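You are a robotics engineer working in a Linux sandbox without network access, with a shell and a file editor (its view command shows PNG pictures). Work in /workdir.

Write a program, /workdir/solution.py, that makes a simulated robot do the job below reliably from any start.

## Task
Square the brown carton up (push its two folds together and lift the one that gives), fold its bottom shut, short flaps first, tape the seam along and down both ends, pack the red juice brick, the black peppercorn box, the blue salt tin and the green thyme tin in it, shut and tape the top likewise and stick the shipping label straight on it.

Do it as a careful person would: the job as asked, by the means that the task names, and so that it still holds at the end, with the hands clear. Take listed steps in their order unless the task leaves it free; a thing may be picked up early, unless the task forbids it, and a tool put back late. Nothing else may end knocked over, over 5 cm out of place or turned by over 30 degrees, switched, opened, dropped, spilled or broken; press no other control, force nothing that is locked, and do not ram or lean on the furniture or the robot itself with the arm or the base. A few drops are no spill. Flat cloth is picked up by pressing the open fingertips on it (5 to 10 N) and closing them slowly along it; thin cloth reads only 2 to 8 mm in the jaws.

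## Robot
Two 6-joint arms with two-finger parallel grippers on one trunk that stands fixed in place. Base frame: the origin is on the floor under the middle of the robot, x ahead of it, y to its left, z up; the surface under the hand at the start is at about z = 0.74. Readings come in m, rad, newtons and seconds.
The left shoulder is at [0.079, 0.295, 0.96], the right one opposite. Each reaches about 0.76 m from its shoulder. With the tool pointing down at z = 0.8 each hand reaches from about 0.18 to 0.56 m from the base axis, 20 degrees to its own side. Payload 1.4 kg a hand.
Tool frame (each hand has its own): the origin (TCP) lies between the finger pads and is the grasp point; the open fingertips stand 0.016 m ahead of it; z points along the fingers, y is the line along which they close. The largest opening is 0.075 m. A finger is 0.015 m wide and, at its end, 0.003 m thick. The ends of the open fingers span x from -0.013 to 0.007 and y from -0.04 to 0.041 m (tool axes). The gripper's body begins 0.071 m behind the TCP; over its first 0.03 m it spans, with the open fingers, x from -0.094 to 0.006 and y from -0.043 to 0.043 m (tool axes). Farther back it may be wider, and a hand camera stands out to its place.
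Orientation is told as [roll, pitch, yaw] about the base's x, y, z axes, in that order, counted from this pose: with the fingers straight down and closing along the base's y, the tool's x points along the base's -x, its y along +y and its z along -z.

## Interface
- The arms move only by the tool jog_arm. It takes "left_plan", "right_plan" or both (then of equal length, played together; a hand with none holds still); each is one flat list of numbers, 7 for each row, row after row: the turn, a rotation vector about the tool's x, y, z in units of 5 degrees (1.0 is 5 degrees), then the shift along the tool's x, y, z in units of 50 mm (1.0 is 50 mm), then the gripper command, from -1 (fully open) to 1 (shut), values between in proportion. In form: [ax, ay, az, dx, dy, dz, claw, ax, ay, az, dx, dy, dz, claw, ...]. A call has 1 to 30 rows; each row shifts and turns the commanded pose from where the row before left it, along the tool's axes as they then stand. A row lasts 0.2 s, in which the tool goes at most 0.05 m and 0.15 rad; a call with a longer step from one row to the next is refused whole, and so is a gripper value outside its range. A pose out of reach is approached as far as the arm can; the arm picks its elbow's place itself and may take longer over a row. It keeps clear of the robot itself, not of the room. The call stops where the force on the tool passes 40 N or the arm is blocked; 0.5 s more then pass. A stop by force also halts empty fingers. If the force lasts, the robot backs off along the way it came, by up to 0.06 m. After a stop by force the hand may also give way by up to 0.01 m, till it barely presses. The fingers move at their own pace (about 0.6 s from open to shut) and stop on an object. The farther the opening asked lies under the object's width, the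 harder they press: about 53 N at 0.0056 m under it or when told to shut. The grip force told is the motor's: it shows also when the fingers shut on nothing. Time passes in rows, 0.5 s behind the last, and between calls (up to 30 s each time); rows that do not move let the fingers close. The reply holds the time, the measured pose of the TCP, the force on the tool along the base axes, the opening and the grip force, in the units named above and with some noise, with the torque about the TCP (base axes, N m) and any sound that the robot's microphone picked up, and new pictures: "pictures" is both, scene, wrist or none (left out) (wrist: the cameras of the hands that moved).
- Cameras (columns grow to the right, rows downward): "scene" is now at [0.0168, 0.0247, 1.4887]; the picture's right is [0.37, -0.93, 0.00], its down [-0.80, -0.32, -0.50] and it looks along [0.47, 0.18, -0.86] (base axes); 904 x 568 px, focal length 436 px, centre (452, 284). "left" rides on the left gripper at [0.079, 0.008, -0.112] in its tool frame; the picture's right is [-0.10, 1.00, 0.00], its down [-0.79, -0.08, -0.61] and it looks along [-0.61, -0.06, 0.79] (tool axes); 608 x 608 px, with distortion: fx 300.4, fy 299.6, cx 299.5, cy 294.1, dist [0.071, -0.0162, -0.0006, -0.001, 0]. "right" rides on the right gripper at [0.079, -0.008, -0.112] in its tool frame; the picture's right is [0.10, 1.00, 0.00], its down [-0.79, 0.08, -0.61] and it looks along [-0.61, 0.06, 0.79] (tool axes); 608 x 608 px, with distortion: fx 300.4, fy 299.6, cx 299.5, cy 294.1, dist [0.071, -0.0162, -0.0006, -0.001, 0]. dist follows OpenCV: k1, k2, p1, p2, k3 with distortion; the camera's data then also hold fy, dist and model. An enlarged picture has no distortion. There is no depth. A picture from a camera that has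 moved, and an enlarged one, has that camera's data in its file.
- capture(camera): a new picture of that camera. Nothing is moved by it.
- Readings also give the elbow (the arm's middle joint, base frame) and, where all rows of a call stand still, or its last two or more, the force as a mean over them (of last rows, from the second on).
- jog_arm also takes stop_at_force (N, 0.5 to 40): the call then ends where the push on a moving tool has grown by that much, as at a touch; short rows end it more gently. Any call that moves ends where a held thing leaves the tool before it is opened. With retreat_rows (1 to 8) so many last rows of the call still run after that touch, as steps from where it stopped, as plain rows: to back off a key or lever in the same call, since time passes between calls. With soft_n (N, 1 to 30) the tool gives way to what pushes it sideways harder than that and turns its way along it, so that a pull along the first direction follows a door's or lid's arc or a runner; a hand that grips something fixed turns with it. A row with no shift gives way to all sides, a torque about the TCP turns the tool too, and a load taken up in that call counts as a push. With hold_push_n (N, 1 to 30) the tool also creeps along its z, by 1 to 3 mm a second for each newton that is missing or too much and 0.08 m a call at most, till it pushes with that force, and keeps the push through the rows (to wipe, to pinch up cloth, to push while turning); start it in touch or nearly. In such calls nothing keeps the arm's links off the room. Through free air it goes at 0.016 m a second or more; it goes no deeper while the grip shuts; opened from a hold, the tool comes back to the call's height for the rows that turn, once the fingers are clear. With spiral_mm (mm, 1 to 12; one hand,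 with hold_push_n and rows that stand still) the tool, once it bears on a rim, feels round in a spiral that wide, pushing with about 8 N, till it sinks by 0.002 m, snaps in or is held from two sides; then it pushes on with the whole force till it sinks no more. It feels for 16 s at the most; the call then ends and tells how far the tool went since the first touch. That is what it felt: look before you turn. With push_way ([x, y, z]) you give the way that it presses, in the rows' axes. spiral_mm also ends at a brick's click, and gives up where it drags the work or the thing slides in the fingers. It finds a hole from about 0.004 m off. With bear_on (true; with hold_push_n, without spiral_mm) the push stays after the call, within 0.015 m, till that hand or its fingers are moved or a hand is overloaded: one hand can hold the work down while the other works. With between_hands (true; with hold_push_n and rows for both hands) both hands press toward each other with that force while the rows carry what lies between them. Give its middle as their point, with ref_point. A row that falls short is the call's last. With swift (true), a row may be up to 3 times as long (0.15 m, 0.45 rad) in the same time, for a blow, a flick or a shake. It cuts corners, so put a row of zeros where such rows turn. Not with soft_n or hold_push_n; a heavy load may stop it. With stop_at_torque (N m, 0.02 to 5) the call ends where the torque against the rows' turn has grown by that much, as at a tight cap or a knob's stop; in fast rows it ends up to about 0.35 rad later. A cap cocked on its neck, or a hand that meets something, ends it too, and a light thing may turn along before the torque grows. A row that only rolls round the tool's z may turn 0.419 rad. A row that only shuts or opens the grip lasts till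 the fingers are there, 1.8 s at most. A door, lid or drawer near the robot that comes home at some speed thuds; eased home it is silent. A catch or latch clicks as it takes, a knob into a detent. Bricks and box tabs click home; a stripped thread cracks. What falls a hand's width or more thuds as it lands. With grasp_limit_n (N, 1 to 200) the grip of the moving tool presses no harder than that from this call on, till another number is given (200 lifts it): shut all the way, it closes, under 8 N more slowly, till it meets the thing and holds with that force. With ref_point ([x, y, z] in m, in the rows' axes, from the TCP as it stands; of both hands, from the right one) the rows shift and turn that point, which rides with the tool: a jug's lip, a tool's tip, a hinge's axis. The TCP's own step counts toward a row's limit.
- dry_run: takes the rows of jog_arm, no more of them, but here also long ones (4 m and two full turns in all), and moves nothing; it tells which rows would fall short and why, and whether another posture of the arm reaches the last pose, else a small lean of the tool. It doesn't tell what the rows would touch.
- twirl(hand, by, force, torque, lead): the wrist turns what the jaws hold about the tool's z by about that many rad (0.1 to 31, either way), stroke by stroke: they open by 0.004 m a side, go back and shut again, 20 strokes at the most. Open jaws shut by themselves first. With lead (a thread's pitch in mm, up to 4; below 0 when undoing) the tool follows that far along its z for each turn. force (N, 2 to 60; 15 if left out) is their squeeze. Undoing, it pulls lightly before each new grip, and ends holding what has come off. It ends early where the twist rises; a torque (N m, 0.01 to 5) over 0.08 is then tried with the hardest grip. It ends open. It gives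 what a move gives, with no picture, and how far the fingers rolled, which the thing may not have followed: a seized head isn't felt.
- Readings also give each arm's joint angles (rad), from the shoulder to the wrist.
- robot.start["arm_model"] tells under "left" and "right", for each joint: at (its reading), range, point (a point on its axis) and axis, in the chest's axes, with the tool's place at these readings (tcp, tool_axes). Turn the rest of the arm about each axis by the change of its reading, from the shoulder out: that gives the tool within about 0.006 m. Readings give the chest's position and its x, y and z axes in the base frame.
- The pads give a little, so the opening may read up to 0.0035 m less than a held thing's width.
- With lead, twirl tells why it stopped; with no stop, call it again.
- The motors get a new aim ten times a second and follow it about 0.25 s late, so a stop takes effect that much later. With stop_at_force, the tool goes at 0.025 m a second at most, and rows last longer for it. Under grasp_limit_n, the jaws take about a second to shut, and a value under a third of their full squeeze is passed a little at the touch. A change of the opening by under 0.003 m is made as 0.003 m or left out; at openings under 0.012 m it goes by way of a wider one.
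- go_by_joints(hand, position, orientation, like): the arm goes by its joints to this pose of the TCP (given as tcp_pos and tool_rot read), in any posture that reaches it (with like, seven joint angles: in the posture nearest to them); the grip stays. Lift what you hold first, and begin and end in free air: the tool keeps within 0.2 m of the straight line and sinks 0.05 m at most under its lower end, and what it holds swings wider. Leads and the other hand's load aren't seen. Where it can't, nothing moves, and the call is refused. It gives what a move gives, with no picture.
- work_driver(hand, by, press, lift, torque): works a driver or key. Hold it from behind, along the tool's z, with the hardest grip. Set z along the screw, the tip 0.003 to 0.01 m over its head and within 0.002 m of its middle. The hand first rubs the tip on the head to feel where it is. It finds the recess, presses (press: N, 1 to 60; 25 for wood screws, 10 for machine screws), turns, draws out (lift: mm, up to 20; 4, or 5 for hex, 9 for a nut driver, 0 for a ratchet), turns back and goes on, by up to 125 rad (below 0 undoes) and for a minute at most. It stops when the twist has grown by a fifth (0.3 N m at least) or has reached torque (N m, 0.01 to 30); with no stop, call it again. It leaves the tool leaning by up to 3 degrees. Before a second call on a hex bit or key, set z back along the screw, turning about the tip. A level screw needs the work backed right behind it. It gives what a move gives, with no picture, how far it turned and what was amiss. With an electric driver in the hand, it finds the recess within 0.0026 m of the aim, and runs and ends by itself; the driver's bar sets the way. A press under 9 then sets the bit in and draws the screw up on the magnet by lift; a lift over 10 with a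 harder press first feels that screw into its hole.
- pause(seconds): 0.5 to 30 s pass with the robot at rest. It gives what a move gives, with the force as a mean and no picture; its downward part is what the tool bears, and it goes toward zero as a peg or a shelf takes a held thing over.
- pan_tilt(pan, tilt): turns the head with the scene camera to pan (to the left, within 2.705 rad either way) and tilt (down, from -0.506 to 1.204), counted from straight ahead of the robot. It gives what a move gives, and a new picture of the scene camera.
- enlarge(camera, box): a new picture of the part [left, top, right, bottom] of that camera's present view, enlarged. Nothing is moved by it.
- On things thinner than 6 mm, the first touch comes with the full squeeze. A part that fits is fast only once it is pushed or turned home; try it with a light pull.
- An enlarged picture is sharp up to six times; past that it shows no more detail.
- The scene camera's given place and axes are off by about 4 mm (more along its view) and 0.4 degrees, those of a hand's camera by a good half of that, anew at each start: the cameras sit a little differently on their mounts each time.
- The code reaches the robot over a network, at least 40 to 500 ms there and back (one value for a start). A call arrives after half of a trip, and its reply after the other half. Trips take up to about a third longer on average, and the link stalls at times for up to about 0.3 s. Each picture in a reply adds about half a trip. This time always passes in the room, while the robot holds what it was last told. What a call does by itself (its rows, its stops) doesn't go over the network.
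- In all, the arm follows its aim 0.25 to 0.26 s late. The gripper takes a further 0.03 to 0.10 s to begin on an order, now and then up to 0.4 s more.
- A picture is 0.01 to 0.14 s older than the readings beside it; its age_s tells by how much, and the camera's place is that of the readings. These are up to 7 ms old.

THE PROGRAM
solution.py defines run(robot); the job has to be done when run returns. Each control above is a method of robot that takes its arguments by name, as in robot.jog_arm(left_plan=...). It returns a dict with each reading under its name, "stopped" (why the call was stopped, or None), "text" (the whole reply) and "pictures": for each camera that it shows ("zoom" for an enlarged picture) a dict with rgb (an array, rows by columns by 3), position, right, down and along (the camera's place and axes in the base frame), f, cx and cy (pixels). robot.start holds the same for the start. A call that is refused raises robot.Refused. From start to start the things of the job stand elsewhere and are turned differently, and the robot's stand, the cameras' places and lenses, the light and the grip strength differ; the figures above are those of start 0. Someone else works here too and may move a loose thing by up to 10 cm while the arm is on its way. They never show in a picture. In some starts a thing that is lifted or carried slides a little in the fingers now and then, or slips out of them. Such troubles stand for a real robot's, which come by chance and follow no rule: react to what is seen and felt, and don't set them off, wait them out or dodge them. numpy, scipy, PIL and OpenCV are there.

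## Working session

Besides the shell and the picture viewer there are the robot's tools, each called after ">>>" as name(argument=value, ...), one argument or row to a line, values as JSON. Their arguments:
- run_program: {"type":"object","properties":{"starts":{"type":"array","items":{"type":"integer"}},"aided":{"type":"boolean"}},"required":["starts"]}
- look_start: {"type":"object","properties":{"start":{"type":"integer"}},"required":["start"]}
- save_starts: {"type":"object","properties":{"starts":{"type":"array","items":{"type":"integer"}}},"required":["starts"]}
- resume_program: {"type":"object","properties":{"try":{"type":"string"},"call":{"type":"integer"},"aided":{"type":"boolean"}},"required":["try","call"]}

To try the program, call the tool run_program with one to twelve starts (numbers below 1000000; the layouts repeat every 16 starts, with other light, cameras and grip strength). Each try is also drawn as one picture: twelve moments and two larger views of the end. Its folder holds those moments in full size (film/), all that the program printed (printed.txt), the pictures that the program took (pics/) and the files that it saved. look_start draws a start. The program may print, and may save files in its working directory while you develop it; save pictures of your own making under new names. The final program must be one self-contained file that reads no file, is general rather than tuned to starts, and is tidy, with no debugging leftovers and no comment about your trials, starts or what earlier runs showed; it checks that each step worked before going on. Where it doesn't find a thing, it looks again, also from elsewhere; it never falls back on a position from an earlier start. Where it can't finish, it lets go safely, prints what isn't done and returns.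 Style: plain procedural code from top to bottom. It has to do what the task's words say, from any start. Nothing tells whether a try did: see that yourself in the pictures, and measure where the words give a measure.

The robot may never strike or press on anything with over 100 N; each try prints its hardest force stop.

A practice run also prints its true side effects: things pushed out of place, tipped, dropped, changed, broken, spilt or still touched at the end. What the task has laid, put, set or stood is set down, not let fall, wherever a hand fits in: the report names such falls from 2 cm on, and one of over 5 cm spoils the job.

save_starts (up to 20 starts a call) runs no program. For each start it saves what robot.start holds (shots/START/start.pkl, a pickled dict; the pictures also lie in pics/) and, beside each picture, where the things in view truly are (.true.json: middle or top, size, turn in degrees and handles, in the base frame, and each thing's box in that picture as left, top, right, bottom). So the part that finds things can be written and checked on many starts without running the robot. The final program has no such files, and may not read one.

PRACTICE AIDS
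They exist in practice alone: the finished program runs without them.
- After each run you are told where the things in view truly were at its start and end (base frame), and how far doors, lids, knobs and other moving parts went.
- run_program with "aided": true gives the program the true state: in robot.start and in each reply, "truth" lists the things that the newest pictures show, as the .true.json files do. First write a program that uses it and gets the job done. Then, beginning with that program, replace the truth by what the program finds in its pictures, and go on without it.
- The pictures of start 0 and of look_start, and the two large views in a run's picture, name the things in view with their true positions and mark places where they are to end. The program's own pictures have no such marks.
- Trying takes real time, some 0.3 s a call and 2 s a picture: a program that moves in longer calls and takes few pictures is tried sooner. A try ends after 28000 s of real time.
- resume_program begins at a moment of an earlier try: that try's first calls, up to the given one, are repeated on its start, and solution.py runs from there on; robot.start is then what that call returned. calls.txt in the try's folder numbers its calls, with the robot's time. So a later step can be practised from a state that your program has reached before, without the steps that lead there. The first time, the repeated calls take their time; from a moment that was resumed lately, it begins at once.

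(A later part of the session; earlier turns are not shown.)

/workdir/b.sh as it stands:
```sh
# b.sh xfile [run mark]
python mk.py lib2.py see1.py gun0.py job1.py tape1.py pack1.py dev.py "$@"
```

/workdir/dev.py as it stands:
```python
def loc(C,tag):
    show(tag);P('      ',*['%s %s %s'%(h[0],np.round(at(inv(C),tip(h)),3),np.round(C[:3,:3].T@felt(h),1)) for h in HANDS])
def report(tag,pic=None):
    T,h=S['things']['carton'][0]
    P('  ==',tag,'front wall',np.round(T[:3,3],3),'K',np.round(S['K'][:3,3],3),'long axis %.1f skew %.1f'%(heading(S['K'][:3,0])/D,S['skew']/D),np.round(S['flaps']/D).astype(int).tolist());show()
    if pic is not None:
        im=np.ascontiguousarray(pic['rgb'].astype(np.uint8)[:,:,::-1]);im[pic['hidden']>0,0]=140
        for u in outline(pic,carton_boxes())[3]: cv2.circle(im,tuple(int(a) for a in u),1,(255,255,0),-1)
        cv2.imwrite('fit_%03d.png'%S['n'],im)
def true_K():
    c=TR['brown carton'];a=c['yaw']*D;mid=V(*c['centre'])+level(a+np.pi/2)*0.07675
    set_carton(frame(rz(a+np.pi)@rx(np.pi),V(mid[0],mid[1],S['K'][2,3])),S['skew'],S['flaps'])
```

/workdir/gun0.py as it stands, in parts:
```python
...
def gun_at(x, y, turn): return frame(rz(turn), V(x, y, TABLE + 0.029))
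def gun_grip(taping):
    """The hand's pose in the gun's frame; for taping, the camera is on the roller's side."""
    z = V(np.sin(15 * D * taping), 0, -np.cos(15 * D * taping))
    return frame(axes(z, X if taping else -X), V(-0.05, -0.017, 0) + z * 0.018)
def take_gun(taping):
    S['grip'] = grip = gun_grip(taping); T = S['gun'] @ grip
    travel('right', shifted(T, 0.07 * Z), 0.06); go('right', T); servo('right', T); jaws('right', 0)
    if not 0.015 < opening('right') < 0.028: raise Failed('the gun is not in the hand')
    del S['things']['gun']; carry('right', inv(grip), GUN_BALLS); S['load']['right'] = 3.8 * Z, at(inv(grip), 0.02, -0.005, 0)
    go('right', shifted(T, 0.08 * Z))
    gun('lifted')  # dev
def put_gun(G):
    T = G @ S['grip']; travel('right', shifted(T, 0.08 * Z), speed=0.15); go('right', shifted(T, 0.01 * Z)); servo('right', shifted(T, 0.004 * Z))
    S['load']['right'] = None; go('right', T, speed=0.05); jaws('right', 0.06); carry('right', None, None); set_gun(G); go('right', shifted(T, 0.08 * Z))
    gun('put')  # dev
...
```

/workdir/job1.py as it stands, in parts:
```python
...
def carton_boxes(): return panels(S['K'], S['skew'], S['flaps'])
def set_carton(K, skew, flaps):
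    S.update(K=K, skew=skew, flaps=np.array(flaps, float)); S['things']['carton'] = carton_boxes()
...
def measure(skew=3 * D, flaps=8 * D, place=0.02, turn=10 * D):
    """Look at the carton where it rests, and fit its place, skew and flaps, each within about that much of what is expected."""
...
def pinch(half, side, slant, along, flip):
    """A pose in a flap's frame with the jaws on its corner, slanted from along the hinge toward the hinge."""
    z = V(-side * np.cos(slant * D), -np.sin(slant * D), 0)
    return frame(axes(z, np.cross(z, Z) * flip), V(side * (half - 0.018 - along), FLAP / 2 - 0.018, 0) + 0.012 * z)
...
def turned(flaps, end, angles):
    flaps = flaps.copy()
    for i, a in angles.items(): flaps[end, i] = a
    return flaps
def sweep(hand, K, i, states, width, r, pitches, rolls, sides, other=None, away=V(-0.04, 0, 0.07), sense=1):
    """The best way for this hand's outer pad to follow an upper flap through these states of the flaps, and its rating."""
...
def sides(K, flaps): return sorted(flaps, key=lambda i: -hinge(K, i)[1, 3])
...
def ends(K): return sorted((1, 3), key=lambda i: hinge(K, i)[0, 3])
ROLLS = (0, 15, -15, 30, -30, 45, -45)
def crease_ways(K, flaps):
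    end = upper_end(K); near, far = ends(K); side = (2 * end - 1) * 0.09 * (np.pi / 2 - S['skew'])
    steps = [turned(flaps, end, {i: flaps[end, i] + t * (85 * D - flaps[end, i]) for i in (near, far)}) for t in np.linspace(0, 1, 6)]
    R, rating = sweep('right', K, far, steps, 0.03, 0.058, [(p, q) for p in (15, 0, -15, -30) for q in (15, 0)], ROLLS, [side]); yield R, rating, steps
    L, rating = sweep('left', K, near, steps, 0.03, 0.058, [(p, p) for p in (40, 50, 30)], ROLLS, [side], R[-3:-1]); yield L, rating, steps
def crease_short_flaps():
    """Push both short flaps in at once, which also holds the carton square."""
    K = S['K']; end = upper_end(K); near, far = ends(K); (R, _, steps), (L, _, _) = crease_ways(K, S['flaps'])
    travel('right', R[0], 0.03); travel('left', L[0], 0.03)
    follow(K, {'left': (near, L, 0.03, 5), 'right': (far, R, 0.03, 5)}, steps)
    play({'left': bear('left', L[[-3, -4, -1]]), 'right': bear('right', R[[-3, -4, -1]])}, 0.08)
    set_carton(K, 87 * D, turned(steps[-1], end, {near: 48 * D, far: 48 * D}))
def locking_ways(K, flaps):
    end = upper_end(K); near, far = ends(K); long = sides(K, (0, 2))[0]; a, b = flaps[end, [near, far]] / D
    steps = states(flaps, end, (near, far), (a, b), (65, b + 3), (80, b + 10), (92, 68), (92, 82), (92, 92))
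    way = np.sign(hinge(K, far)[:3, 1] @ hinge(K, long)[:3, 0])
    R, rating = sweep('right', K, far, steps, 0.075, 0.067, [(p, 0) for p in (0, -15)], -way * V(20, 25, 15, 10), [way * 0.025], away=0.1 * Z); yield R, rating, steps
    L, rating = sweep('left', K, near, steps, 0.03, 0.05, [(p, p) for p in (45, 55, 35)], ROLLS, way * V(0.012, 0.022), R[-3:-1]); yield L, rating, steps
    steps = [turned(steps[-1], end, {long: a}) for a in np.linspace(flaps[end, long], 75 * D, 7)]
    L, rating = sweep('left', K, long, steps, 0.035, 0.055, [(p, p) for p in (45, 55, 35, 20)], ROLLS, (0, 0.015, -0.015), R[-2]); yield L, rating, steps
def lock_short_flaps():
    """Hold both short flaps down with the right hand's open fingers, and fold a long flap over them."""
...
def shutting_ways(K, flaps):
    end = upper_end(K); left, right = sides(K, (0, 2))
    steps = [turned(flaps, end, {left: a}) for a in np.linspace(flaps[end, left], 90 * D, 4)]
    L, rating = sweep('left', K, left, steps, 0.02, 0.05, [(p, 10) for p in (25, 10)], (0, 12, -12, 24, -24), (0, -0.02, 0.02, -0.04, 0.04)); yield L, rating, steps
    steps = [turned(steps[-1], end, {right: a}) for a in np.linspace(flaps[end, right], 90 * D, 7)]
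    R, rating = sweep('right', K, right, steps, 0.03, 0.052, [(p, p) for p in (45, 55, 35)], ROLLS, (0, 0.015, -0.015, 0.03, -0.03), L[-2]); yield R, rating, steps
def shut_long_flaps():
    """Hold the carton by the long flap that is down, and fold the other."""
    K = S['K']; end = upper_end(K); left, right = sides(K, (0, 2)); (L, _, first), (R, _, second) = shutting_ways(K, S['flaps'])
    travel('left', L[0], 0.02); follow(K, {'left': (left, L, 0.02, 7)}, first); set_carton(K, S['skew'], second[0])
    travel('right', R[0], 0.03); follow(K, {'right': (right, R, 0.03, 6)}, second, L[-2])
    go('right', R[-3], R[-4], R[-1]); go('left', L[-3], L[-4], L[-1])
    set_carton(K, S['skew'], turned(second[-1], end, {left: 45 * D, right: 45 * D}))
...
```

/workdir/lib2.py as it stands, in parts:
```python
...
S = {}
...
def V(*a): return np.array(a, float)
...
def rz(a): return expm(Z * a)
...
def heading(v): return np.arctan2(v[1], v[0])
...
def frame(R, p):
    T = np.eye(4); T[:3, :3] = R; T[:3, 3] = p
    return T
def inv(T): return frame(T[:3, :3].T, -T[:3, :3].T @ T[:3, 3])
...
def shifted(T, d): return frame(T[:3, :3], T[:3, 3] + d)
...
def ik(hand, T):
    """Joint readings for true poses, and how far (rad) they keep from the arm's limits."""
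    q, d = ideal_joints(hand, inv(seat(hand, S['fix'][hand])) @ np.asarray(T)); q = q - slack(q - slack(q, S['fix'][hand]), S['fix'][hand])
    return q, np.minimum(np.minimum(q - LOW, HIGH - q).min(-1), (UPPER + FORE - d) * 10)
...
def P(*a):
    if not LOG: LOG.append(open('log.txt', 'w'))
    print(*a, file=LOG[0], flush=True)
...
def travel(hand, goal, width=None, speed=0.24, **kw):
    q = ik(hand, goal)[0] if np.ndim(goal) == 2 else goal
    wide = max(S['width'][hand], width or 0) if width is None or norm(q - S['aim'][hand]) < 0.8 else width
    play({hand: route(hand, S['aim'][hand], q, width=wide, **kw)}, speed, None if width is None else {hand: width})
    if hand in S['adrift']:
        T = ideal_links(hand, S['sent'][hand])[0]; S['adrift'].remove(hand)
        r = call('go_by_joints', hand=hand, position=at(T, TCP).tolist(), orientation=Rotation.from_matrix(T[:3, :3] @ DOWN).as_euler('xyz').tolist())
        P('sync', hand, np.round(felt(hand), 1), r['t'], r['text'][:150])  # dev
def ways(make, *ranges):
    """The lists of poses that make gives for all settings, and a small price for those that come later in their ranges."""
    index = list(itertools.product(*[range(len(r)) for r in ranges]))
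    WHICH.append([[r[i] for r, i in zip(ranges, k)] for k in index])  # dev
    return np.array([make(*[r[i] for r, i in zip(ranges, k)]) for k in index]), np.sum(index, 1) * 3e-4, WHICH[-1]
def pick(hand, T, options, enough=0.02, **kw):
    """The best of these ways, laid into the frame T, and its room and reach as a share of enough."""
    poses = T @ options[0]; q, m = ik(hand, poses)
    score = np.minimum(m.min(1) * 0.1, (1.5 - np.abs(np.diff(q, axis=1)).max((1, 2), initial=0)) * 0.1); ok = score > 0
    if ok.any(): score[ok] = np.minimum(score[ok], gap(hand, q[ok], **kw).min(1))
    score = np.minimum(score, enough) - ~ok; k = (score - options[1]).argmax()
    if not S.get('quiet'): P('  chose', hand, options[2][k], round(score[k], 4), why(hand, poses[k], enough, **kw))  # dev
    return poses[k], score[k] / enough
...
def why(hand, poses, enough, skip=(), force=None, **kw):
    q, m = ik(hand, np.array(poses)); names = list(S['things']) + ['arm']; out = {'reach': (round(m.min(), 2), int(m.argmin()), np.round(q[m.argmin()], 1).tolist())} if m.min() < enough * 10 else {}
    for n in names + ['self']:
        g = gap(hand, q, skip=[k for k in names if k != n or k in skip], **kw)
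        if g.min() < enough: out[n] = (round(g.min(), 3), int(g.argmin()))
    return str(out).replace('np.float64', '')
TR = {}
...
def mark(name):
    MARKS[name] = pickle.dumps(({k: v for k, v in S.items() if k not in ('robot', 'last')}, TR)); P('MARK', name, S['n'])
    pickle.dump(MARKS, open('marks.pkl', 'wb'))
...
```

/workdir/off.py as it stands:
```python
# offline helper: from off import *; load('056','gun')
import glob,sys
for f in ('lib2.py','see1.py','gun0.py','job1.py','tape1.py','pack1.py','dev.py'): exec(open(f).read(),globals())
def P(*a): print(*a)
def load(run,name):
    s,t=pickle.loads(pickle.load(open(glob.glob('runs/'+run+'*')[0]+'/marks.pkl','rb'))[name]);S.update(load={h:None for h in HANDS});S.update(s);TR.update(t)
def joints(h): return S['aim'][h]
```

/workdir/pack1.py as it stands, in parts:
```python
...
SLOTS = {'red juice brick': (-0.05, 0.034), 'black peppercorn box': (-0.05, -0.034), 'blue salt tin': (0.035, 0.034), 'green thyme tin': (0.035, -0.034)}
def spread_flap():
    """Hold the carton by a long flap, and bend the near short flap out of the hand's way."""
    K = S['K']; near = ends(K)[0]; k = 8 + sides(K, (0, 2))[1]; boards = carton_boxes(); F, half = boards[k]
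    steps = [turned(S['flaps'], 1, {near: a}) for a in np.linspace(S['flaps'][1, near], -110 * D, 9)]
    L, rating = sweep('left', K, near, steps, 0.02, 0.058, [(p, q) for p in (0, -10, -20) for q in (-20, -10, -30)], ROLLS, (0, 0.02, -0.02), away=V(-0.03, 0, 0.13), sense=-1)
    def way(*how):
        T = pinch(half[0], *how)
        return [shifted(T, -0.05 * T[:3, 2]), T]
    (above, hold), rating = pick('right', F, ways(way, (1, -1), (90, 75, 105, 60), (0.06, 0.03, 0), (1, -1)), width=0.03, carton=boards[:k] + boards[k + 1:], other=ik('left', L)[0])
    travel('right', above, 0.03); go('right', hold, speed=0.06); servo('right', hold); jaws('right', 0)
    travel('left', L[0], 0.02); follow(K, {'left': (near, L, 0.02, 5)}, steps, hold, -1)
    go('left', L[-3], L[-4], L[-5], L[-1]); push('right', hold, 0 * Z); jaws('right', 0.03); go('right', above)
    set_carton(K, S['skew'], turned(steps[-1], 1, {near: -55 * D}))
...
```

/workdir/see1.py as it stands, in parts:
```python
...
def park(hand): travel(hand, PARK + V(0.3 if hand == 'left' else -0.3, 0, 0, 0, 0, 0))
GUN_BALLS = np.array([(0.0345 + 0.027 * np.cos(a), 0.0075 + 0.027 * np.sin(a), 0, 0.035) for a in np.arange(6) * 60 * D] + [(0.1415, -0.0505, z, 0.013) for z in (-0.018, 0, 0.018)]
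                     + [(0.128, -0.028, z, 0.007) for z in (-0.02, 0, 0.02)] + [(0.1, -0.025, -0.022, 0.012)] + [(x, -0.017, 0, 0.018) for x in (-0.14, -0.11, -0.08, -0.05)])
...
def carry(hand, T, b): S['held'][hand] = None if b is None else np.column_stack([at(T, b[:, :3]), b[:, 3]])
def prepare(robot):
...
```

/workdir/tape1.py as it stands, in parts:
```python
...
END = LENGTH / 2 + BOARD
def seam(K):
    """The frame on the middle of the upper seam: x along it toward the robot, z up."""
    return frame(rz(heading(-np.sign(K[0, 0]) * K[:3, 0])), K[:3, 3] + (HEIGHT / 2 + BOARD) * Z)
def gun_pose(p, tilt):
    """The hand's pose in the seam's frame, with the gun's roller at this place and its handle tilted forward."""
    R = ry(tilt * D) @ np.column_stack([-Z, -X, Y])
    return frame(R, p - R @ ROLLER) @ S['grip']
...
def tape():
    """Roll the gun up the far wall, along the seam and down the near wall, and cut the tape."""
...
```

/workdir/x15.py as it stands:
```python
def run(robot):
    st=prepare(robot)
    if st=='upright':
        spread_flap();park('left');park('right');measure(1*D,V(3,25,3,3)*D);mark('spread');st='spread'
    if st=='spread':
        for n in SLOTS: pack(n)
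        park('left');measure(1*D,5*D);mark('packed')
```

>>> resume_program(
  try="072_start6",
  call=346,
  aided=true,
)

```text
start 6: the program crashed; ended at 564 s after 6 calls; force stops 0; side effects: kit carton back top is still touched; picture: runs/073_start6/film.png
truly, at the start (base frame, m): brown carton middle [0.505, 0.1, 0.742], turned -90.0 degrees; red juice brick middle [0.398, 0.269, 0.758], turned 2.0 degrees; brown carton inside top [0.458, 0.1, 0.818], turned -90.0 degrees; black peppercorn box middle [0.41, 0.37, 0.755], turned 0.0 degrees; blue salt tin middle [0.594, 0.443, 0.76], turned -133.0 degrees; green thyme tin middle [0.488, 0.39, 0.759], turned -179.0 degrees; shipping label middle [0.65, 0.3, 0.815], turned -90.0 degrees; brown carton back bottom flap middle [0.414, -0.05, 0.751], turned to 0.0 degrees (shut 90.0, open 0.0); brown carton front bottom flap middle [0.414, 0.1, 0.742], turned to 0.0 degrees (shut 90.0, open 0.0); brown carton left bottom flap middle [0.418, 0.13, 0.748], turned to 0.0 degrees (shut 90.0, open 0.0); brown carton right bottom flap middle [0.418, -0.08, 0.744], turned to -0.0 degrees (shut 90.0, open 0.0); brown carton back wall middle [0.505, -0.05, 0.751], turned to 178.0 degrees (shut 90.0, open 0.0); brown carton left wall middle [0.505, 0.13, 0.748], turned to 2.0 degrees (shut 90.0, open 0.0); brown carton back top flap middle [0.596, -0.05, 0.751], turned to 0.0 degrees (shut 90.0, open 0.0); brown carton left top flap middle [0.592, 0.13, 0.748], turned to 0.0 degrees (shut 90.0, open 0.0); brown carton front top flap middle [0.596, 0.1, 0.742], turned to 0.0 degrees (shut 90.0, open 0.0)
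truly, at the end (base frame, m): brown carton middle [0.457, 0.063, 0.795], turned -19.0 degrees; red juice brick middle [0.398, 0.269, 0.758], turned 2.0 degrees; brown carton inside top [0.432, -0.01, 0.748], turned -19.0 degrees; black peppercorn box middle [0.41, 0.37, 0.755], turned 0.0 degrees; blue salt tin middle [0.594, 0.443, 0.76], turned -133.0 degrees; green thyme tin middle [0.488, 0.39, 0.759], turned -179.0 degrees; shipping label middle [0.65, 0.3, 0.815], turned -90.0 degrees; brown carton back top flap middle [0.415, -0.08, 0.886], turned to 7.4 degrees (shut 90.0, open 0.0); brown carton left top flap middle [0.333, 0.024, 0.882], turned to -0.4 degrees (shut 90.0, open 0.0); brown carton right top flap middle [0.536, -0.045, 0.883], turned to 0.2 degrees (shut 90.0, open 0.0); brown carton back wall middle [0.413, -0.084, 0.795], turned to 92.6 degrees (shut 90.0, open 0.0); brown carton right wall middle [0.536, -0.045, 0.796], turned to 87.4 degrees (shut 90.0, open 0.0); brown carton front top flap middle [0.456, 0.063, 0.887], turned to 0.6 degrees (shut 90.0, open 0.0); brown carton left wall middle [0.334, 0.024, 0.795], turned to 87.4 degrees (shut 90.0, open 0.0); brown carton right bottom flap middle [0.5, -0.034, 0.746], turned to 89.9 degrees (shut 90.0, open 0.0); brown carton back bottom flap middle [0.426, -0.048, 0.742], turned to 90.2 degrees (shut 90.0, open 0.0)
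truly, parts that move: brown carton back bottom flap turns from 90 (shut) to 0 (open) degrees: 0 at the start, 0 to 90.3 on the way, 90.2 at the end; brown carton front bottom flap turns from 90 (shut) to 0 (open) degrees: 0 at the start, 0 to 90.3 on the way, 90.2 at the end; brown carton left bottom flap turns from 90 (shut) to 0 (open) degrees: 0 at the start, 0 to 90 on the way, 89.9 at the end; brown carton right bottom flap turns from 90 (shut) to 0 (open) degrees: -0 at the start, -0 to 90 on the way, 89.9 at the end; brown carton back wall turns from 90 (shut) to 0 (open) degrees: 178 at the start, 92.6 to 178 on the way, 92.6 at the end; brown carton left wall turns from 90 (shut) to 0 (open) degrees: 2 at the start, 2 to 87.4 on the way, 87.4 at the end; brown carton back top flap turns from 90 (shut) to 0 (open) degrees: 0 at the start, 0 to 7.4 on the way, 7.4 at the end; brown carton left top flap turns from 90 (shut) to 0 (open) degrees: 0 at the start, -4.7 to 0.8 on the way, -0.4 at the end
Traceback (most recent call last):
  File "solution.py", line 883, in run
    spread_flap();park('left');park('right');measure(1*D,V(3,25,3,3)*D);mark('spread');st='spread'
    ~~~~~~~~~~~^^
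  File "solution.py", line 834, in spread_flap
    travel('left', L[0], 0.02); follow(K, {'left': (near, L, 0.02, 5)}, steps, hold, -1)
    ~~~~~~^^^^^^^^^^^^^^^^^^^^
  File "solution.py", line 244, in travel
    play({hand: route(hand, S['aim'][hand], q, width=wide, **kw)}, speed, None if width is None else {hand: width})
    ~~~~^^^^^^^^^^^^^^^^^^^^^^^^^^^^^^^^^^^^^^^^^^^^^^^^^^^^^^^^^^^^^^^^^^^^^^^^^^^^^^^^^^^^^^^^^^^^^^^^^^^^^^^^^^^
  File "solution.py", line 191, in play
    raise Failed(r['stopped'] or 'out of reach')
<run_path>.Failed: out of reach
```

```bash
cd /workdir && grep -vE '^(#|      )' $(ls -d runs/*/ | tail -1)log.txt | sed 's/  */ /g; s/np.float64//g' | cut -c1-190
```

```text
 chose left [(0, -20), 0, 0, -90] 0.008 {}
 chose right [1, 105, 0.03, 1] -0.0377 {'reach': ((0.04), 0, [0.5, 0.8, 0.7, 1.5, -0.2, 0.8]), 'arm': ((-0.038), 0)}
!! None
 ft [-8.1, 7.9, 1.2] [7.5, 1.5, 1.2]
```

```bash
cd /workdir && python - <<'EOF'
s=open('pack1.py').read()
i=s.index('def spread_flap');j=s.index("    travel('right', above, 0.03)")
s=s[:i]+'''def spreading_ways(i, side):
    K = S['K']; near = ends(K)[0]; boards = carton_boxes(); F, half = boards.pop(8 + i)
    steps = [turned(S['flaps'], 1, {near: a}) for a in np.linspace(S['flaps'][1, near], -110 * D, 9)]
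    lead = lambda rolls, other: sweep('left', K, near, steps, 0.02, 0.058, [(p, q) for p in (0, -10, -20) for q in (-20, -30)], rolls, [side], other, V(-0.03, 0, 0.13), -1)
    def way(*how):
        T = pinch(half[0], *how)
        return [shifted(T, -0.05 * T[:3, 2]), T]
    R, rating = pick('right', F, ways(way, (1, -1), (90, 75, 105, 60, 120, 45), (0.06, 0.03, 0), (1, -1)), 0.012, width=0.03, carton=boards, other=ik('left', lead((15, -15), None)[0])[0])
    L, second = lead(ROLLS, R)
    return min(rating, second), L, R, steps
def spread_flap():
    """Hold the carton by another flap, and bend the near short flap out of the hand's way."""
    K = S['K']; near, far = ends(K)
    rating, L, (above, hold), steps = max((spreading_ways(i, side) for i in (sides(K, (0, 2))[1], far) for side in (0, -0.02)), key=lambda w: w[0])
'''+s[j:]
open('pack1.py','w').write(s)
EOF
cat > t2.py <<'EOF'
from off import *
load('072','upright');K=S['K']
for i in (sides(K, (0, 2))[1], ends(K)[1]):
  for side in (0,-0.02): print(i,side,spreading_ways(i,side)[0])
EOF
python t2.py | sed 's/np.float64//g' | cut -c1-200
```

```text
  chose left [(0, -20), 15, 0, 90] 0.008 {}
  chose right [1, 120, 0, 1] 0.0063 {'carton': ((0.006), 1)}
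  chose left [(0, -20), 15, 0, 90] 0.008 {}
2 0 0.528688173282153
  chose left [(0, -20), 15, -0.02, 90] 0.008 {}
  chose right [1, 120, 0, 1] 0.0063 {'carton': ((0.006), 1)}
  chose left [(0, -20), 15, -0.02, 90] 0.008 {}
2 -0.02 0.528688173282153
  chose left [(0, -20), 15, 0, 90] 0.008 {}
  chose right [1, 120, 0.06, 1] 0.012 {}
  chose left [(0, -20), 0, 0, -90] 0.008 {}
3 0 1.0
  chose left [(0, -20), 15, -0.02, 90] 0.008 {}
  chose right [1, 120, 0.06, 1] 0.012 {}
  chose left [(0, -20), 0, -0.02, -90] 0.008 {}
3 -0.02 1.0
```

```bash
cd /workdir && python - <<'EOF'
s=open('pack1.py').read()
i=s.index('def spreading_ways');j=s.index("    travel('right', above, 0.03)")
s=s[:i]+'''def spread_flap():
    """Hold the carton by its far short flap, and bend the near one out of the hand's way."""
    K = S['K']; near, far = ends(K); boards = carton_boxes(); F, half = boards.pop(8 + far)
    steps = [turned(S['flaps'], 1, {near: a}) for a in np.linspace(S['flaps'][1, near], -110 * D, 9)]
    def way(*how):
        T = pinch(half[0], *how)
        return [shifted(T, -0.05 * T[:3, 2]), T]
    (above, hold), rating = pick('right', F, ways(way, (1, -1), (120, 105, 135), (0.06, 0.045), (1, -1)), 0.012, width=0.03, skip=['arm'], carton=boards)
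    L, rating = sweep('left', K, near, steps, 0.02, 0.058, [(p, q) for p in (0, -10, -20) for q in (-20, -30)], ROLLS, (0, -0.02, 0.02), np.array([above, hold]), V(-0.03, 0, 0.13), -1)
'''+s[j:]
open('pack1.py','w').write(s)
EOF
sh b.sh x15.py 072 upright
```

```text
runs/072_start6 call 346
```

>>> resume_program(
  try="072_start6",
  call=346,
  aided=true,
)

```text
start 6: the program ran to its end; ended at 711 s after 94 calls; force stops 0; side effects: none; picture: runs/074_start6/film.png
truly, at the start (base frame, m): brown carton middle [0.505, 0.1, 0.742], turned -90.0 degrees; red juice brick middle [0.398, 0.269, 0.758], turned 2.0 degrees; brown carton inside top [0.458, 0.1, 0.818], turned -90.0 degrees; black peppercorn box middle [0.41, 0.37, 0.755], turned 0.0 degrees; blue salt tin middle [0.594, 0.443, 0.76], turned -133.0 degrees; green thyme tin middle [0.488, 0.39, 0.759], turned -179.0 degrees; shipping label middle [0.65, 0.3, 0.815], turned -90.0 degrees; brown carton back bottom flap middle [0.414, -0.05, 0.751], turned to 0.0 degrees (shut 90.0, open 0.0); brown carton front bottom flap middle [0.414, 0.1, 0.742], turned to 0.0 degrees (shut 90.0, open 0.0); brown carton left bottom flap middle [0.418, 0.13, 0.748], turned to 0.0 degrees (shut 90.0, open 0.0); brown carton right bottom flap middle [0.418, -0.08, 0.744], turned to -0.0 degrees (shut 90.0, open 0.0); brown carton back wall middle [0.505, -0.05, 0.751], turned to 178.0 degrees (shut 90.0, open 0.0); brown carton left wall middle [0.505, 0.13, 0.748], turned to 2.0 degrees (shut 90.0, open 0.0); brown carton back top flap middle [0.596, -0.05, 0.751], turned to 0.0 degrees (shut 90.0, open 0.0); brown carton left top flap middle [0.592, 0.13, 0.748], turned to 0.0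 degrees (shut 90.0, open 0.0); brown carton front top flap middle [0.596, 0.1, 0.742], turned to 0.0 degrees (shut 90.0, open 0.0)
truly, at the end (base frame, m): brown carton middle [0.455, 0.07, 0.795], turned -20.0 degrees; red juice brick middle [0.4, 0.039, 0.765], turned -30.0 degrees; brown carton inside top [0.428, -0.002, 0.748], turned -20.0 degrees; black peppercorn box middle [0.374, -0.022, 0.762], turned -22.0 degrees; blue salt tin middle [0.478, 0.015, 0.767], turned -160.0 degrees; green thyme tin middle [0.461, -0.061, 0.766], turned -99.0 degrees; shipping label middle [0.65, 0.3, 0.815], turned -90.0 degrees; brown carton back top flap middle [0.409, -0.075, 0.886], turned to 1.0 degrees (shut 90.0, open 0.0); purple shallot pot middle [0.4, -0.47, 0.76], turned 90.0 degrees; blue thyme pot middle [0.475, -0.47, 0.76], turned 90.0 degrees; green chives pot middle [0.4, -0.545, 0.76], turned 90.0 degrees; brown carton front top flap middle [0.454, 0.07, 0.886], turned to 0.6 degrees (shut 90.0, open 0.0)
truly, parts that move: brown carton back bottom flap turns from 90 (shut) to 0 (open) degrees: 0 at the start, 0 to 90.2 on the way, 90.1 at the end; brown carton front bottom flap turns from 90 (shut) to 0 (open) degrees: 0 at the start, 0 to 90.2 on the way, 90.1 at the end; brown carton left bottom flap turns from 90 (shut) to 0 (open) degrees: 0 at the start, 0 to 89.9 on the way, 89.8 at the end; brown carton right bottom flap turns from 90 (shut) to 0 (open) degrees: -0 at the start, -0 to 89.9 on the way, 89.8 at the end; brown carton back wall turns from 90 (shut) to 0 (open) degrees: 178 at the start, 92.6 to 178 on the way, 92.6 at the end; brown carton left wall turns from 90 (shut) to 0 (open) degrees: 2 at the start, 2 to 87.4 on the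 way, 87.4 at the end; brown carton back top flap turns from 90 (shut) to 0 (open) degrees: 0 at the start, 0 to 1 on the way, 1 at the end; brown carton left top flap turns from 90 (shut) to 0 (open) degrees: 0 at the start, -107 to 0 on the way, -54.4 at the end
```

```bash
cd /workdir && cat > q.sh <<'EOF'
grep -vE '^(#|      )' $(ls -d runs/*/ | tail -1)log.txt | sed 's/  */ /g; s/np.float64//g; s/bbf:90 //; s/fbf:90 //; s/lbf:90 //; s/rbf:90//' | cut -c1-${1:-190}
EOF
sh q.sh
```

```text
 chose right [1, 120, 0.06, 1] 0.012 {}
 chose left [(0, -20), 0, 0, -90] 0.008 {}
 T fold ([0.454, 0.07, 0.795], -20.0, 90) ltf:-12 lw:87  rw:87
 T fold ([0.454, 0.07, 0.795], -20.0, 90) ltf:-29 lw:87  rw:87
 T fold ([0.454, 0.07, 0.795], -20.0, 90) ltf:-50 lw:87  rw:87
 T fold ([0.454, 0.07, 0.795], -20.0, 90) ltf:-62 lw:87  rw:87
 T fold ([0.454, 0.07, 0.795], -20.0, 90) ltf:-62 lw:87  rw:87
 T fold ([0.454, 0.07, 0.795], -20.0, 90) ltf:-73 lw:87  rw:87
 T fold ([0.454, 0.07, 0.795], -20.0, 90) ltf:-86 lw:87  rw:87
 T fold ([0.454, 0.07, 0.795], -20.0, 90) ltf:-97 lw:87  rw:87
 T fold ([0.454, 0.07, 0.795], -20.0, 90) ltf:-107 lw:87  rw:87
 == measured 0.89 front wall [0.456 0.07 0.796] K [ 0.433 -0.003 0.796] long axis 160.2 skew 87.4 [[90, 89, 89, 90], [1, -55, 9, 0]]
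 T ([0.455, 0.07, 0.795], -20.0, 90) ltf:-54
MARK spread 369
 search 0.46 price 0.00
 chose left [0] 0.008 {}
 chose left [(12.0), -6, -10, 0] 0.0046 {'carton': ((0.005), 4)}
 T red juice brick ([0.455, 0.07, 0.795], -20.0, 90) ltf:-54 lw:87 
 item {'name': 'red juice brick', 'centre': [0.4, 0.039, 0.765], 'size': [0.085, 0.048, 0.036], 'yaw': -30.0, 'tilt': 0, 'foot_top_z': [0.747, 0.783]} [0.398 0.046 0.766]
 search 0.61 price 0.00
 chose left [0] 0.008 {}
 chose left [(-17.0), 0, 0, -0.006] 0.0061 {'carton': ((0.008), 4), 'red juice brick': ((0.006), 4)}
 T black peppercorn box ([0.455, 0.07, 0.795], -20.0, 90) ltf:-54 lw:87 
 item {'name': 'black peppercorn box', 'centre': [0.374, -0.022, 0.762], 'size': [0.068, 0.044, 0.03], 'yaw': -22.0, 'tilt': 0, 'foot_top_z': [0.747, 0.777]} [ 0.369 -0.016 0.763]
 search 0.58 price 0.03
 chose left [140] 0.008 {}
 chose left [(17.0), 0, 0, 0] 0.0058 {'carton': ((0.006), 4)}
 T blue salt tin ([0.455, 0.07, 0.795], -20.0, 90)  rw:87
 item {'name': 'blue salt tin', 'centre': [0.478, 0.015, 0.767], 'size': [0.052, 0.052, 0.04], 'yaw': -160.0, 'tilt': 0, 'foot_top_z': [0.747, 0.787]} [0.478 0.017 0.768]
 search 0.55 price 0.02
 chose left [80] 0.008 {}
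 chose left [(-17.0), -6, 0, 0] 0.0055 {'carton': ((0.006), 4), 'blue salt tin': ((0.005), 4)}
 T green thyme tin ([0.455, 0.07, 0.795], -20.0, 90)  rw:87
 item {'name': 'green thyme tin', 'centre': [0.461, -0.061, 0.766], 'size': [0.046, 0.046, 0.038], 'yaw': -99.0, 'tilt': 0, 'foot_top_z': [0.747, 0.785]} [ 0.455 -0.047 0.767]
 == measured 0.90 front wall [0.456 0.07 0.796] K [ 0.433 -0.003 0.796] long axis 160.2 skew 87.4 [[90, 89, 89, 90], [1, -55, 7, 0]]
 T ([0.455, 0.07, 0.795], -20.0, 90) 
MARK packed 440
```

```bash
cd /workdir; cat x9.py x10.py x11.py | cut -c1-260; cat mock.py | cut -c1-220
```

```text
def run(robot):
    st=prepare(robot);K0=S['K'];f0=S['flaps'].copy()
    for x,y in ((0.38,0),(0.43,0),(0.43,0.04),(0.43,-0.04)):
      for psi in (150,157,163):
        G=min((standing(x,y,a*D,0) for a in (psi,psi+180)),key=lambda G:norm(logm(G[:3,:3].T@K0[:3,:3])))
        S['top']=box(place(0.5,0.06,0),0.7,0.95,0)
        print(psi,x,y,[(round(w[0],2),w[1],w[2],np.round(ik(w[1],w[3][0])[0],1)) for w in carry_ways(G,0) if w[0]>-1])
def float_to(H,p,tilt,hold,F=0*Z,n=5,tol=V(0.004,0.006,0.003)):
    for i in range(n):
        press_roller(H,p,tilt,F,hold);e=p-roller(H)
        if (np.abs(e)<tol).all(): break
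        J=H[:3,:3].T@jacobian('right',joints('right'),at(inv(S['grip']),ROLLER))[:3];F=F+0.8*np.linalg.solve(J/STIFF@J.T,e)
    return F
def run(robot):
    st=prepare(robot);K=S['K'];H=seam(K);A=H[:3,:3];grip=S['grip']
    if st=='held':
        hold=S['hold'],16;p=V(-END-0.012,0,-0.045)
        travel('right',H@gun_pose(p-0.03*X,3),speed=0.15);servo('right',H@gun_pose(p-0.012*X,3));gun('near')
        press_roller(H,p,3,6*X,hold)
        roll(H,X,0.008*Z,lambda p:3,hold,lambda p,s:p[2]>-0.017,6);S['wall']=w=roller(H)[0];mark('wall');st='wall'
    if st=='wall':
        hold=S['hold'],16;w=S['wall']
        press_roller(H,roller(H),3,0.5*X+2*Z,hold)
        F=float_to(H,V(w,0,0.016),3,hold,1.2*Z,tol=V(0.01,0.01,0.003))
        F=float_to(H,V(w+0.016,0,0.013),3,hold,F+0.7*X)
        press_roller(H,V(w+0.016,0,0.008),3,-6*Z+0.3*X,hold);assert roller(H)[2]>0
        roll(H,-Z,0.012*X,lambda p:3,hold,lambda p,s:p[0]>-0.05,6)
        gun('half');mark('half');st='half'
    if st=='half':
        press_roller(H,roller(H),3,-8*Z,(S['hold'],10));w=S['wall']+2*END+0.024
        go('left',S['hold'],shifted(S['hold'],A@V(0.02,0,0.06)));loc(H,'left off')
        (up,T),rating=side_hold(K,H);travel('left',up,0.07);scene(K[:3,3],0.2);go('left',T);push('left',T,-14*Z);hold=T,14;loc(H,'side')
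        tilt=lambda p:np.interp(p[0],(-0.04,END-0.02),(3,50))
        roll(H,-Z,0.012*X,tilt,hold,lambda p,s:p[0]>w-0.035,6);S['hold']=T;mark('edge');st='edge'
    if st=='edge':
        hold=S['hold'],14;w=S['wall']+2*END+0.024;z=roller(H)[2]
        F=float_to(H,V(w-0.002,0,z-0.002),55,hold,0.5*X);F=float_to(H,V(w-0.002,0,z-0.024),55,hold,-1*Z)
        press_roller(H,V(w-0.005,0,z-0.024),55,-6*X,hold)
        roll(H,-X,-0.008*Z,lambda p:55,hold,lambda p,s:p[2]<-0.05,6);gun('end');mark('end');st='end'
    if st=='end':
        hold=S['hold'],14;p=roller(H)
        for t in (48,42,36,30):
            press_roller(H,p,t,-4*X,hold);gun(t)
        for d in (0.01,0.04): press_roller(H,p+d*X,30,0*X,hold)
        mark('cut')
        go('left',shifted(pose('left'),0.06*Z));park('left');go('right',shifted(pose('right'),0.12*Z));put(frame(rz(88*D),V(0.44,-0.28,0.769)));park('right')
        scene(K[:3,3],0.16);peek('right',at(H,-END,0,-0.02),A@V(1,0,-0.3),0.25)
def run(robot):
    st=prepare(robot);K=S['K'];H=seam(K);A=H[:3,:3];grip=S['grip']
    go('left',shifted(pose('left'),0.06*Z));park('left')
    go('right',shifted(pose('right'),0.12*Z));travel('right',frame(rz(88*D),V(0.44,-0.28,0.85))@grip)
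    scene(K[:3,3],0.16)
    peek('left',at(H,-END,0,-0.02),A@V(1,0,-0.4))
import sys,pickle,json,numpy as np,os,copy
src=open('solution.py').read();G={'__name__':'sol'};exec(src,G)
from scipy.spatial.transform import Rotation as Rot
s=int(sys.argv[1])
class Mock:
    class Refused(Exception): pass
    def __init__(self):
        self.start=pickle.load(open(f'shots/{s}/start.pkl','rb'));T={}
        f=f'runs/007_start{s}/truth.pkl'
        if os.path.exists(f):
            for l in pickle.load(open(f,'rb')):
                for t in (l if isinstance(l,list) else l['truth']): T[t['name']]=t
        for c in ['scene','left','right']:
            for t in json.load(open(f'shots/{s}/pics/000_{c}.true.json'))['things']: T[t['name']]=t
        l=T['shipping label'];a=np.radians(l['yaw']+90);T.setdefault('red tape gun',dict(name='red tape gun',centre=list(G['rz'](a)@[-0.096,-0.581,-0.046]+l['centre']),yaw=l['yaw']+100,tilt=0,size=[.3,.12,.058]))
        self.start['truth']=list(T.values());self.start['stopped']=None;self.start['text']=''
        for p in self.start['pictures'].values():
            for k in ('position','right','down','along'): p[k]=np.array(p[k])
        self.r=dict(self.start);self.worst=1
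    def jog_arm(self,**kw):
        r=dict(self.r)
        for h in ('left','right'):
            if h+'_plan' in kw:
                rows=np.reshape(kw[h+'_plan'],(-1,7));p=np.array(r[h+'_tcp_pos']);R=Rot.from_euler('xyz',r[h+'_tool_rot']).as_matrix()@G['DOWN']
                assert np.linalg.norm(rows[:,:3],axis=1).max()*5*np.pi/180<=0.15 and np.linalg.norm(rows[:,3:6],axis=1).max()<=1,rows
                for w in rows: p=p+R@w[3:6]*0.05;R=R@G['expm'](w[:3]*5*np.pi/180)
                r[h+'_tcp_pos']=p;r[h+'_tool_rot']=Rot.from_matrix(R@G['DOWN']).as_euler('xyz');r[h+'_opening']=(1-rows[-1,6])*0.0375
        r['t']+=0.2*len(rows)+0.7;self.r=r;return r
    def __getattr__(self,n):
        def f(**kw):
            r=dict(self.r);r['pictures']=dict(self.start['pictures'],zoom=self.start['pictures']['scene']);return r
        return f
G['fit_outline']=lambda pics,shape,x,*a,**k:(x,1,None,None)
G['felt']=lambda *a,**k:np.zeros(3);G['joints']=lambda h:G['S']['aim'][h] if 'aim' in G['S'] else G['ideal_joints'](h,G['reading'](h))[0]
if os.environ.get('NOFAIL','1')=='1':
    import re as _re;exec(_re.sub(r'(?m)^( +)if (?!r\[).*: raise Failed.*$',r'\1pass',src),G);G['fit_outline']=lambda pics,shape,x,*a,**k:(x,1,None,None);G['felt']=lambda *a,**k:np.zeros(3);G['joints']=lambda h:G['S']['a
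if os.environ.get('PATCH'): exec(os.environ['PATCH'],G)
G['run'](Mock())
```

View /workdir/fit_440.png

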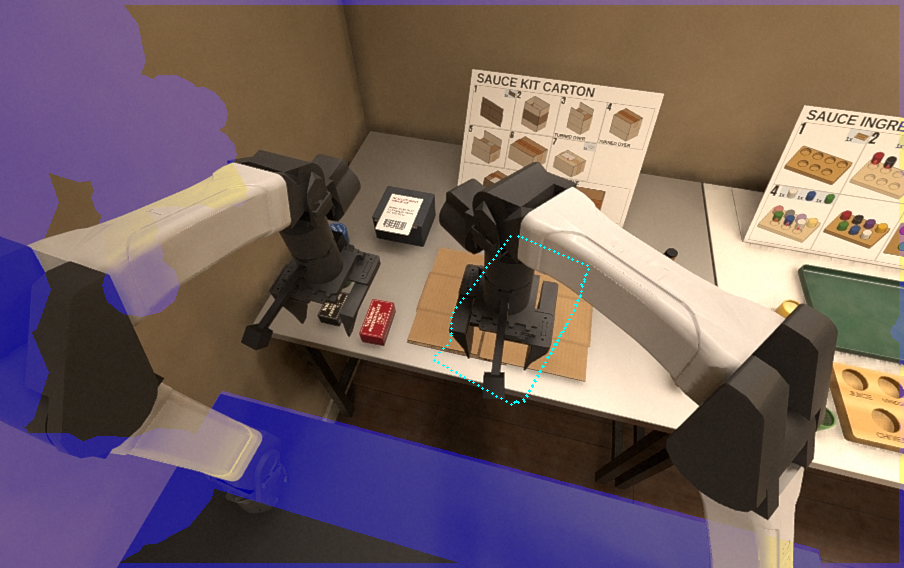

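View /workdir/runs/074_start6/fit_440.png

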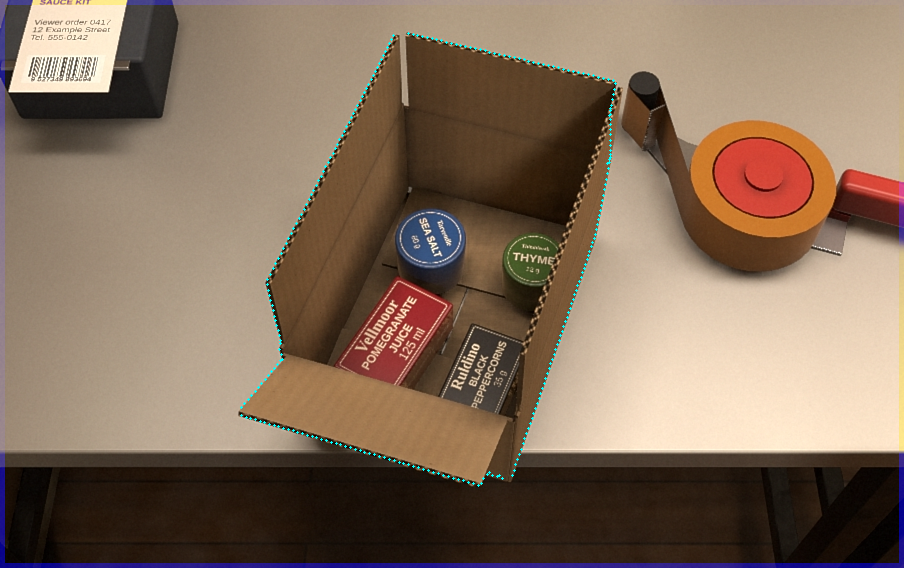

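```bash
cd /workdir && rm -f fit_*.png; cat > t2.py <<'EOF'
from off import *
load('074','packed');K=S['K'];S['quiet']=False
S['things']={k:v for k,v in S['things'].items()}
print([r for _,r,_ in crease_ways(K,S['flaps'])])
f=turned(S['flaps'],1,{1:48*D,3:48*D});print([r for _,r,_ in locking_ways(K,f)])
f=turned(S['flaps'],1,{1:86*D,3:86*D,sides(K,(0,2))[0]:40*D});print([r for _,r,_ in shutting_ways(K,f)])
H=seam(K);S['grip']=gun_grip(1);carry('right',inv(S['grip']),GUN_BALLS);set_carton(K,S['skew'],np.full((2,4),90*D))
for p,t in ((V(-END-0.047,0,-0.047),3),(V(-END-0.012,0,-0.047),3),(V(-END,0,0.02),3),(V(0,0,0.012),20),(V(END,0,0.012),52),(V(END+0.012,0,-0.052),52),(V(END+0.012,0,-0.052),22),(V(END+0.042,0,0.05),22)):
    print(p,t,why('right',[H@gun_pose(p,t)],0.03,skip=['carton','arm']))
EOF
python t2.py | sed 's/np.float64//g' | cut -c1-220
```

```text
  chose right [(0, 0), -30, (0.004145769961313304), 90] 0.008 {}
  chose left [(40, 40), -15, (0.004145769961313304), 90] 0.008 {}
[(1.0), (1.0)]
  chose right [(0, 0), (-10.0), (0.025), 90] 0.008 {}
  chose left [(45, 45), -15, (0.012), 90] 0.008 {}
  chose left [(55, 55), 15, 0, -90] -0.0101 {'arm': ((-0.01), 7)}
[(1.0), (1.0), (-1.2666186651586397)]
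  chose left [(25, 10), 12, 0, -90] 0.008 {}
  chose right [(55, 55), 15, -0.03, 90] 0.0025 {'arm': ((0.003), 5)}
[(1.0), (0.3137165226142167)]
[-0.1555  0.     -0.047 ] 3 {}
[-0.1205  0.     -0.047 ] 3 {}
[-0.1085  0.      0.02  ] 3 {}
[0.    0.    0.012] 20 {}
[0.1085 0.     0.012 ] 52 {}
[ 0.1205  0.     -0.052 ] 52 {'plate': ((0.016), 0), 'red juice brick': ((0.016), 0), 'black peppercorn box': ((0.025), 0)}
[ 0.1205  0.     -0.052 ] 22 {'red juice brick': ((0.016), 0), 'black peppercorn box': ((0.025), 0)}
[0.1505 0.     0.05  ] 22 {}
```

```bash
cd /workdir && cat > t2.py <<'EOF'
from off import *
for run,m,end in (('074','packed',1),('054','creased',0)):
  load(run,m);S['quiet']=False;K=S['K'];print(K[:3,3],heading(K[:3,0])/D,S['flaps']/D)
  for dx,dy,dt in ((0,0,0),(0.02,0,0),(0,0,-8),(0,0,8),(0,0.03,0),(0,-0.03,0)):
    G=frame(rz(dt*D)@K[:3,:3],K[:3,3]+V(dx,dy,0));S['quiet']=(dx,dy,dt)!=(0,0,0)
    f=turned(S['flaps'],end,{1:48*D,3:48*D,0:0,2:0});a=[round(r,2) for _,r,_ in locking_ways(G,f)]
    f=turned(f,end,{1:86*D,3:86*D,sides(K,(0,2))[0]:40*D});print(dx,dy,dt,a,[round(r,2) for _,r,_ in shutting_ways(G,f)])
EOF
python t2.py | sed 's/np.float64//g' | cut -c1-220
```

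```text
[ 0.4332 -0.0033  0.7957] 160.20169325433974 [[ 89.9857  89.1948  89.263   89.936 ]
 [  0.8991 -54.9816   6.9941  -0.1464]]
  chose right [(0, 0), (-20.0), (0.025), 90] 0.008 {}
  chose left [(45, 45), 0, (0.022), 90] 0.0079 {'carton': ((0.008), 4)}
  chose left [(55, 55), 15, 0, -90] 0.0064 {'arm': ((0.006), 5)}
  chose left [(25, 10), 12, 0, -90] 0.008 {}
  chose right [(55, 55), 15, -0.03, 90] 0.0018 {'arm': ((0.002), 5)}
0 0 0 [(1.0), (0.99), (0.8)] [(1.0), (0.23)]
0.02 0 0 [(1.0), (0.99), (0.8)] [(1.0), (0.23)]
0 0 -8 [(1.0), (0.99), (0.36)] [(1.0), (0.23)]
0 0 8 [(1.0), (0.99), (0.8)] [(1.0), (0.23)]
0 0.03 0 [(1.0), (0.99), (0.8)] [(1.0), (0.23)]
0 -0.03 0 [(1.0), (0.99), (0.8)] [(1.0), (0.23)]
[0.418  0.0024 0.8685] 164.9823452669958 [[ -2.1807  50.8397 -42.6403  47.8807]
 [  0.6164  -0.7057   1.1804   0.2234]]
  chose right [(0, 0), (-20.0), (0.025), 90] 0.008 {}
  chose left [(45, 45), -15, (0.012), 90] 0.008 {}
  chose left [(55, 55), 15, 0, -90] -0.001 {'arm': ((-0.001), 6)}
  chose left [(25, 10), 12, -0.02, -90] 0.008 {}
  chose right [(45, 45), 0, -0.03, 90] 0.008 {}
0 0 0 [(1.0), (1.0), (-0.12)] [(1.0), (1.0)]
0.02 0 0 [(1.0), (1.0), (0.86)] [(1.0), (1.0)]
0 0 -8 [(1.0), (1.0), (-0.12)] [(1.0), (1.0)]
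0 0 8 [(1.0), (1.0), (0.86)] [(1.0), (1.0)]
0 0.03 0 [(1.0), (1.0), (0.86)] [(1.0), (1.0)]
0 -0.03 0 [(1.0), (1.0), (-0.12)] [(1.0), (1.0)]
```

```bash
cd /workdir && cat > x16.py <<'EOF'
def run(robot):
    st=prepare(robot);T=lambda *a:V([0.1]*4,a)*D
    if st=='packed':
        for n in SLOTS: del S['things'][n]
        set_carton(S['K'],S['skew'],turned(S['flaps'],1,{0:0,2:0}))
        crease_short_flaps();park('left');park('right');measure(1*D,T(1,12,1,12));mark('creased2');st='creased2'
    if st=='creased2':
        lock_short_flaps();park('left');f=np.full(4,1.);f[sides(S['K'],(0,2))[0]]=10;measure(1*D,T(*f));mark('locked2');st='locked2'
    if st=='locked2':
        shut_long_flaps();park('left');park('right');measure(1*D,T(8,1,8,1));mark('shut2');st='shut2'
    if st=='shut2':
        take_gun(1);P('whole',tape());park('left');put_gun(gun_at(0.535,-0.269,72*D));park('right');measure(1*D,1*D);mark('taped2')
EOF
sh b.sh x16.py 074 packed
```

```text
runs/074_start6 call 440
```

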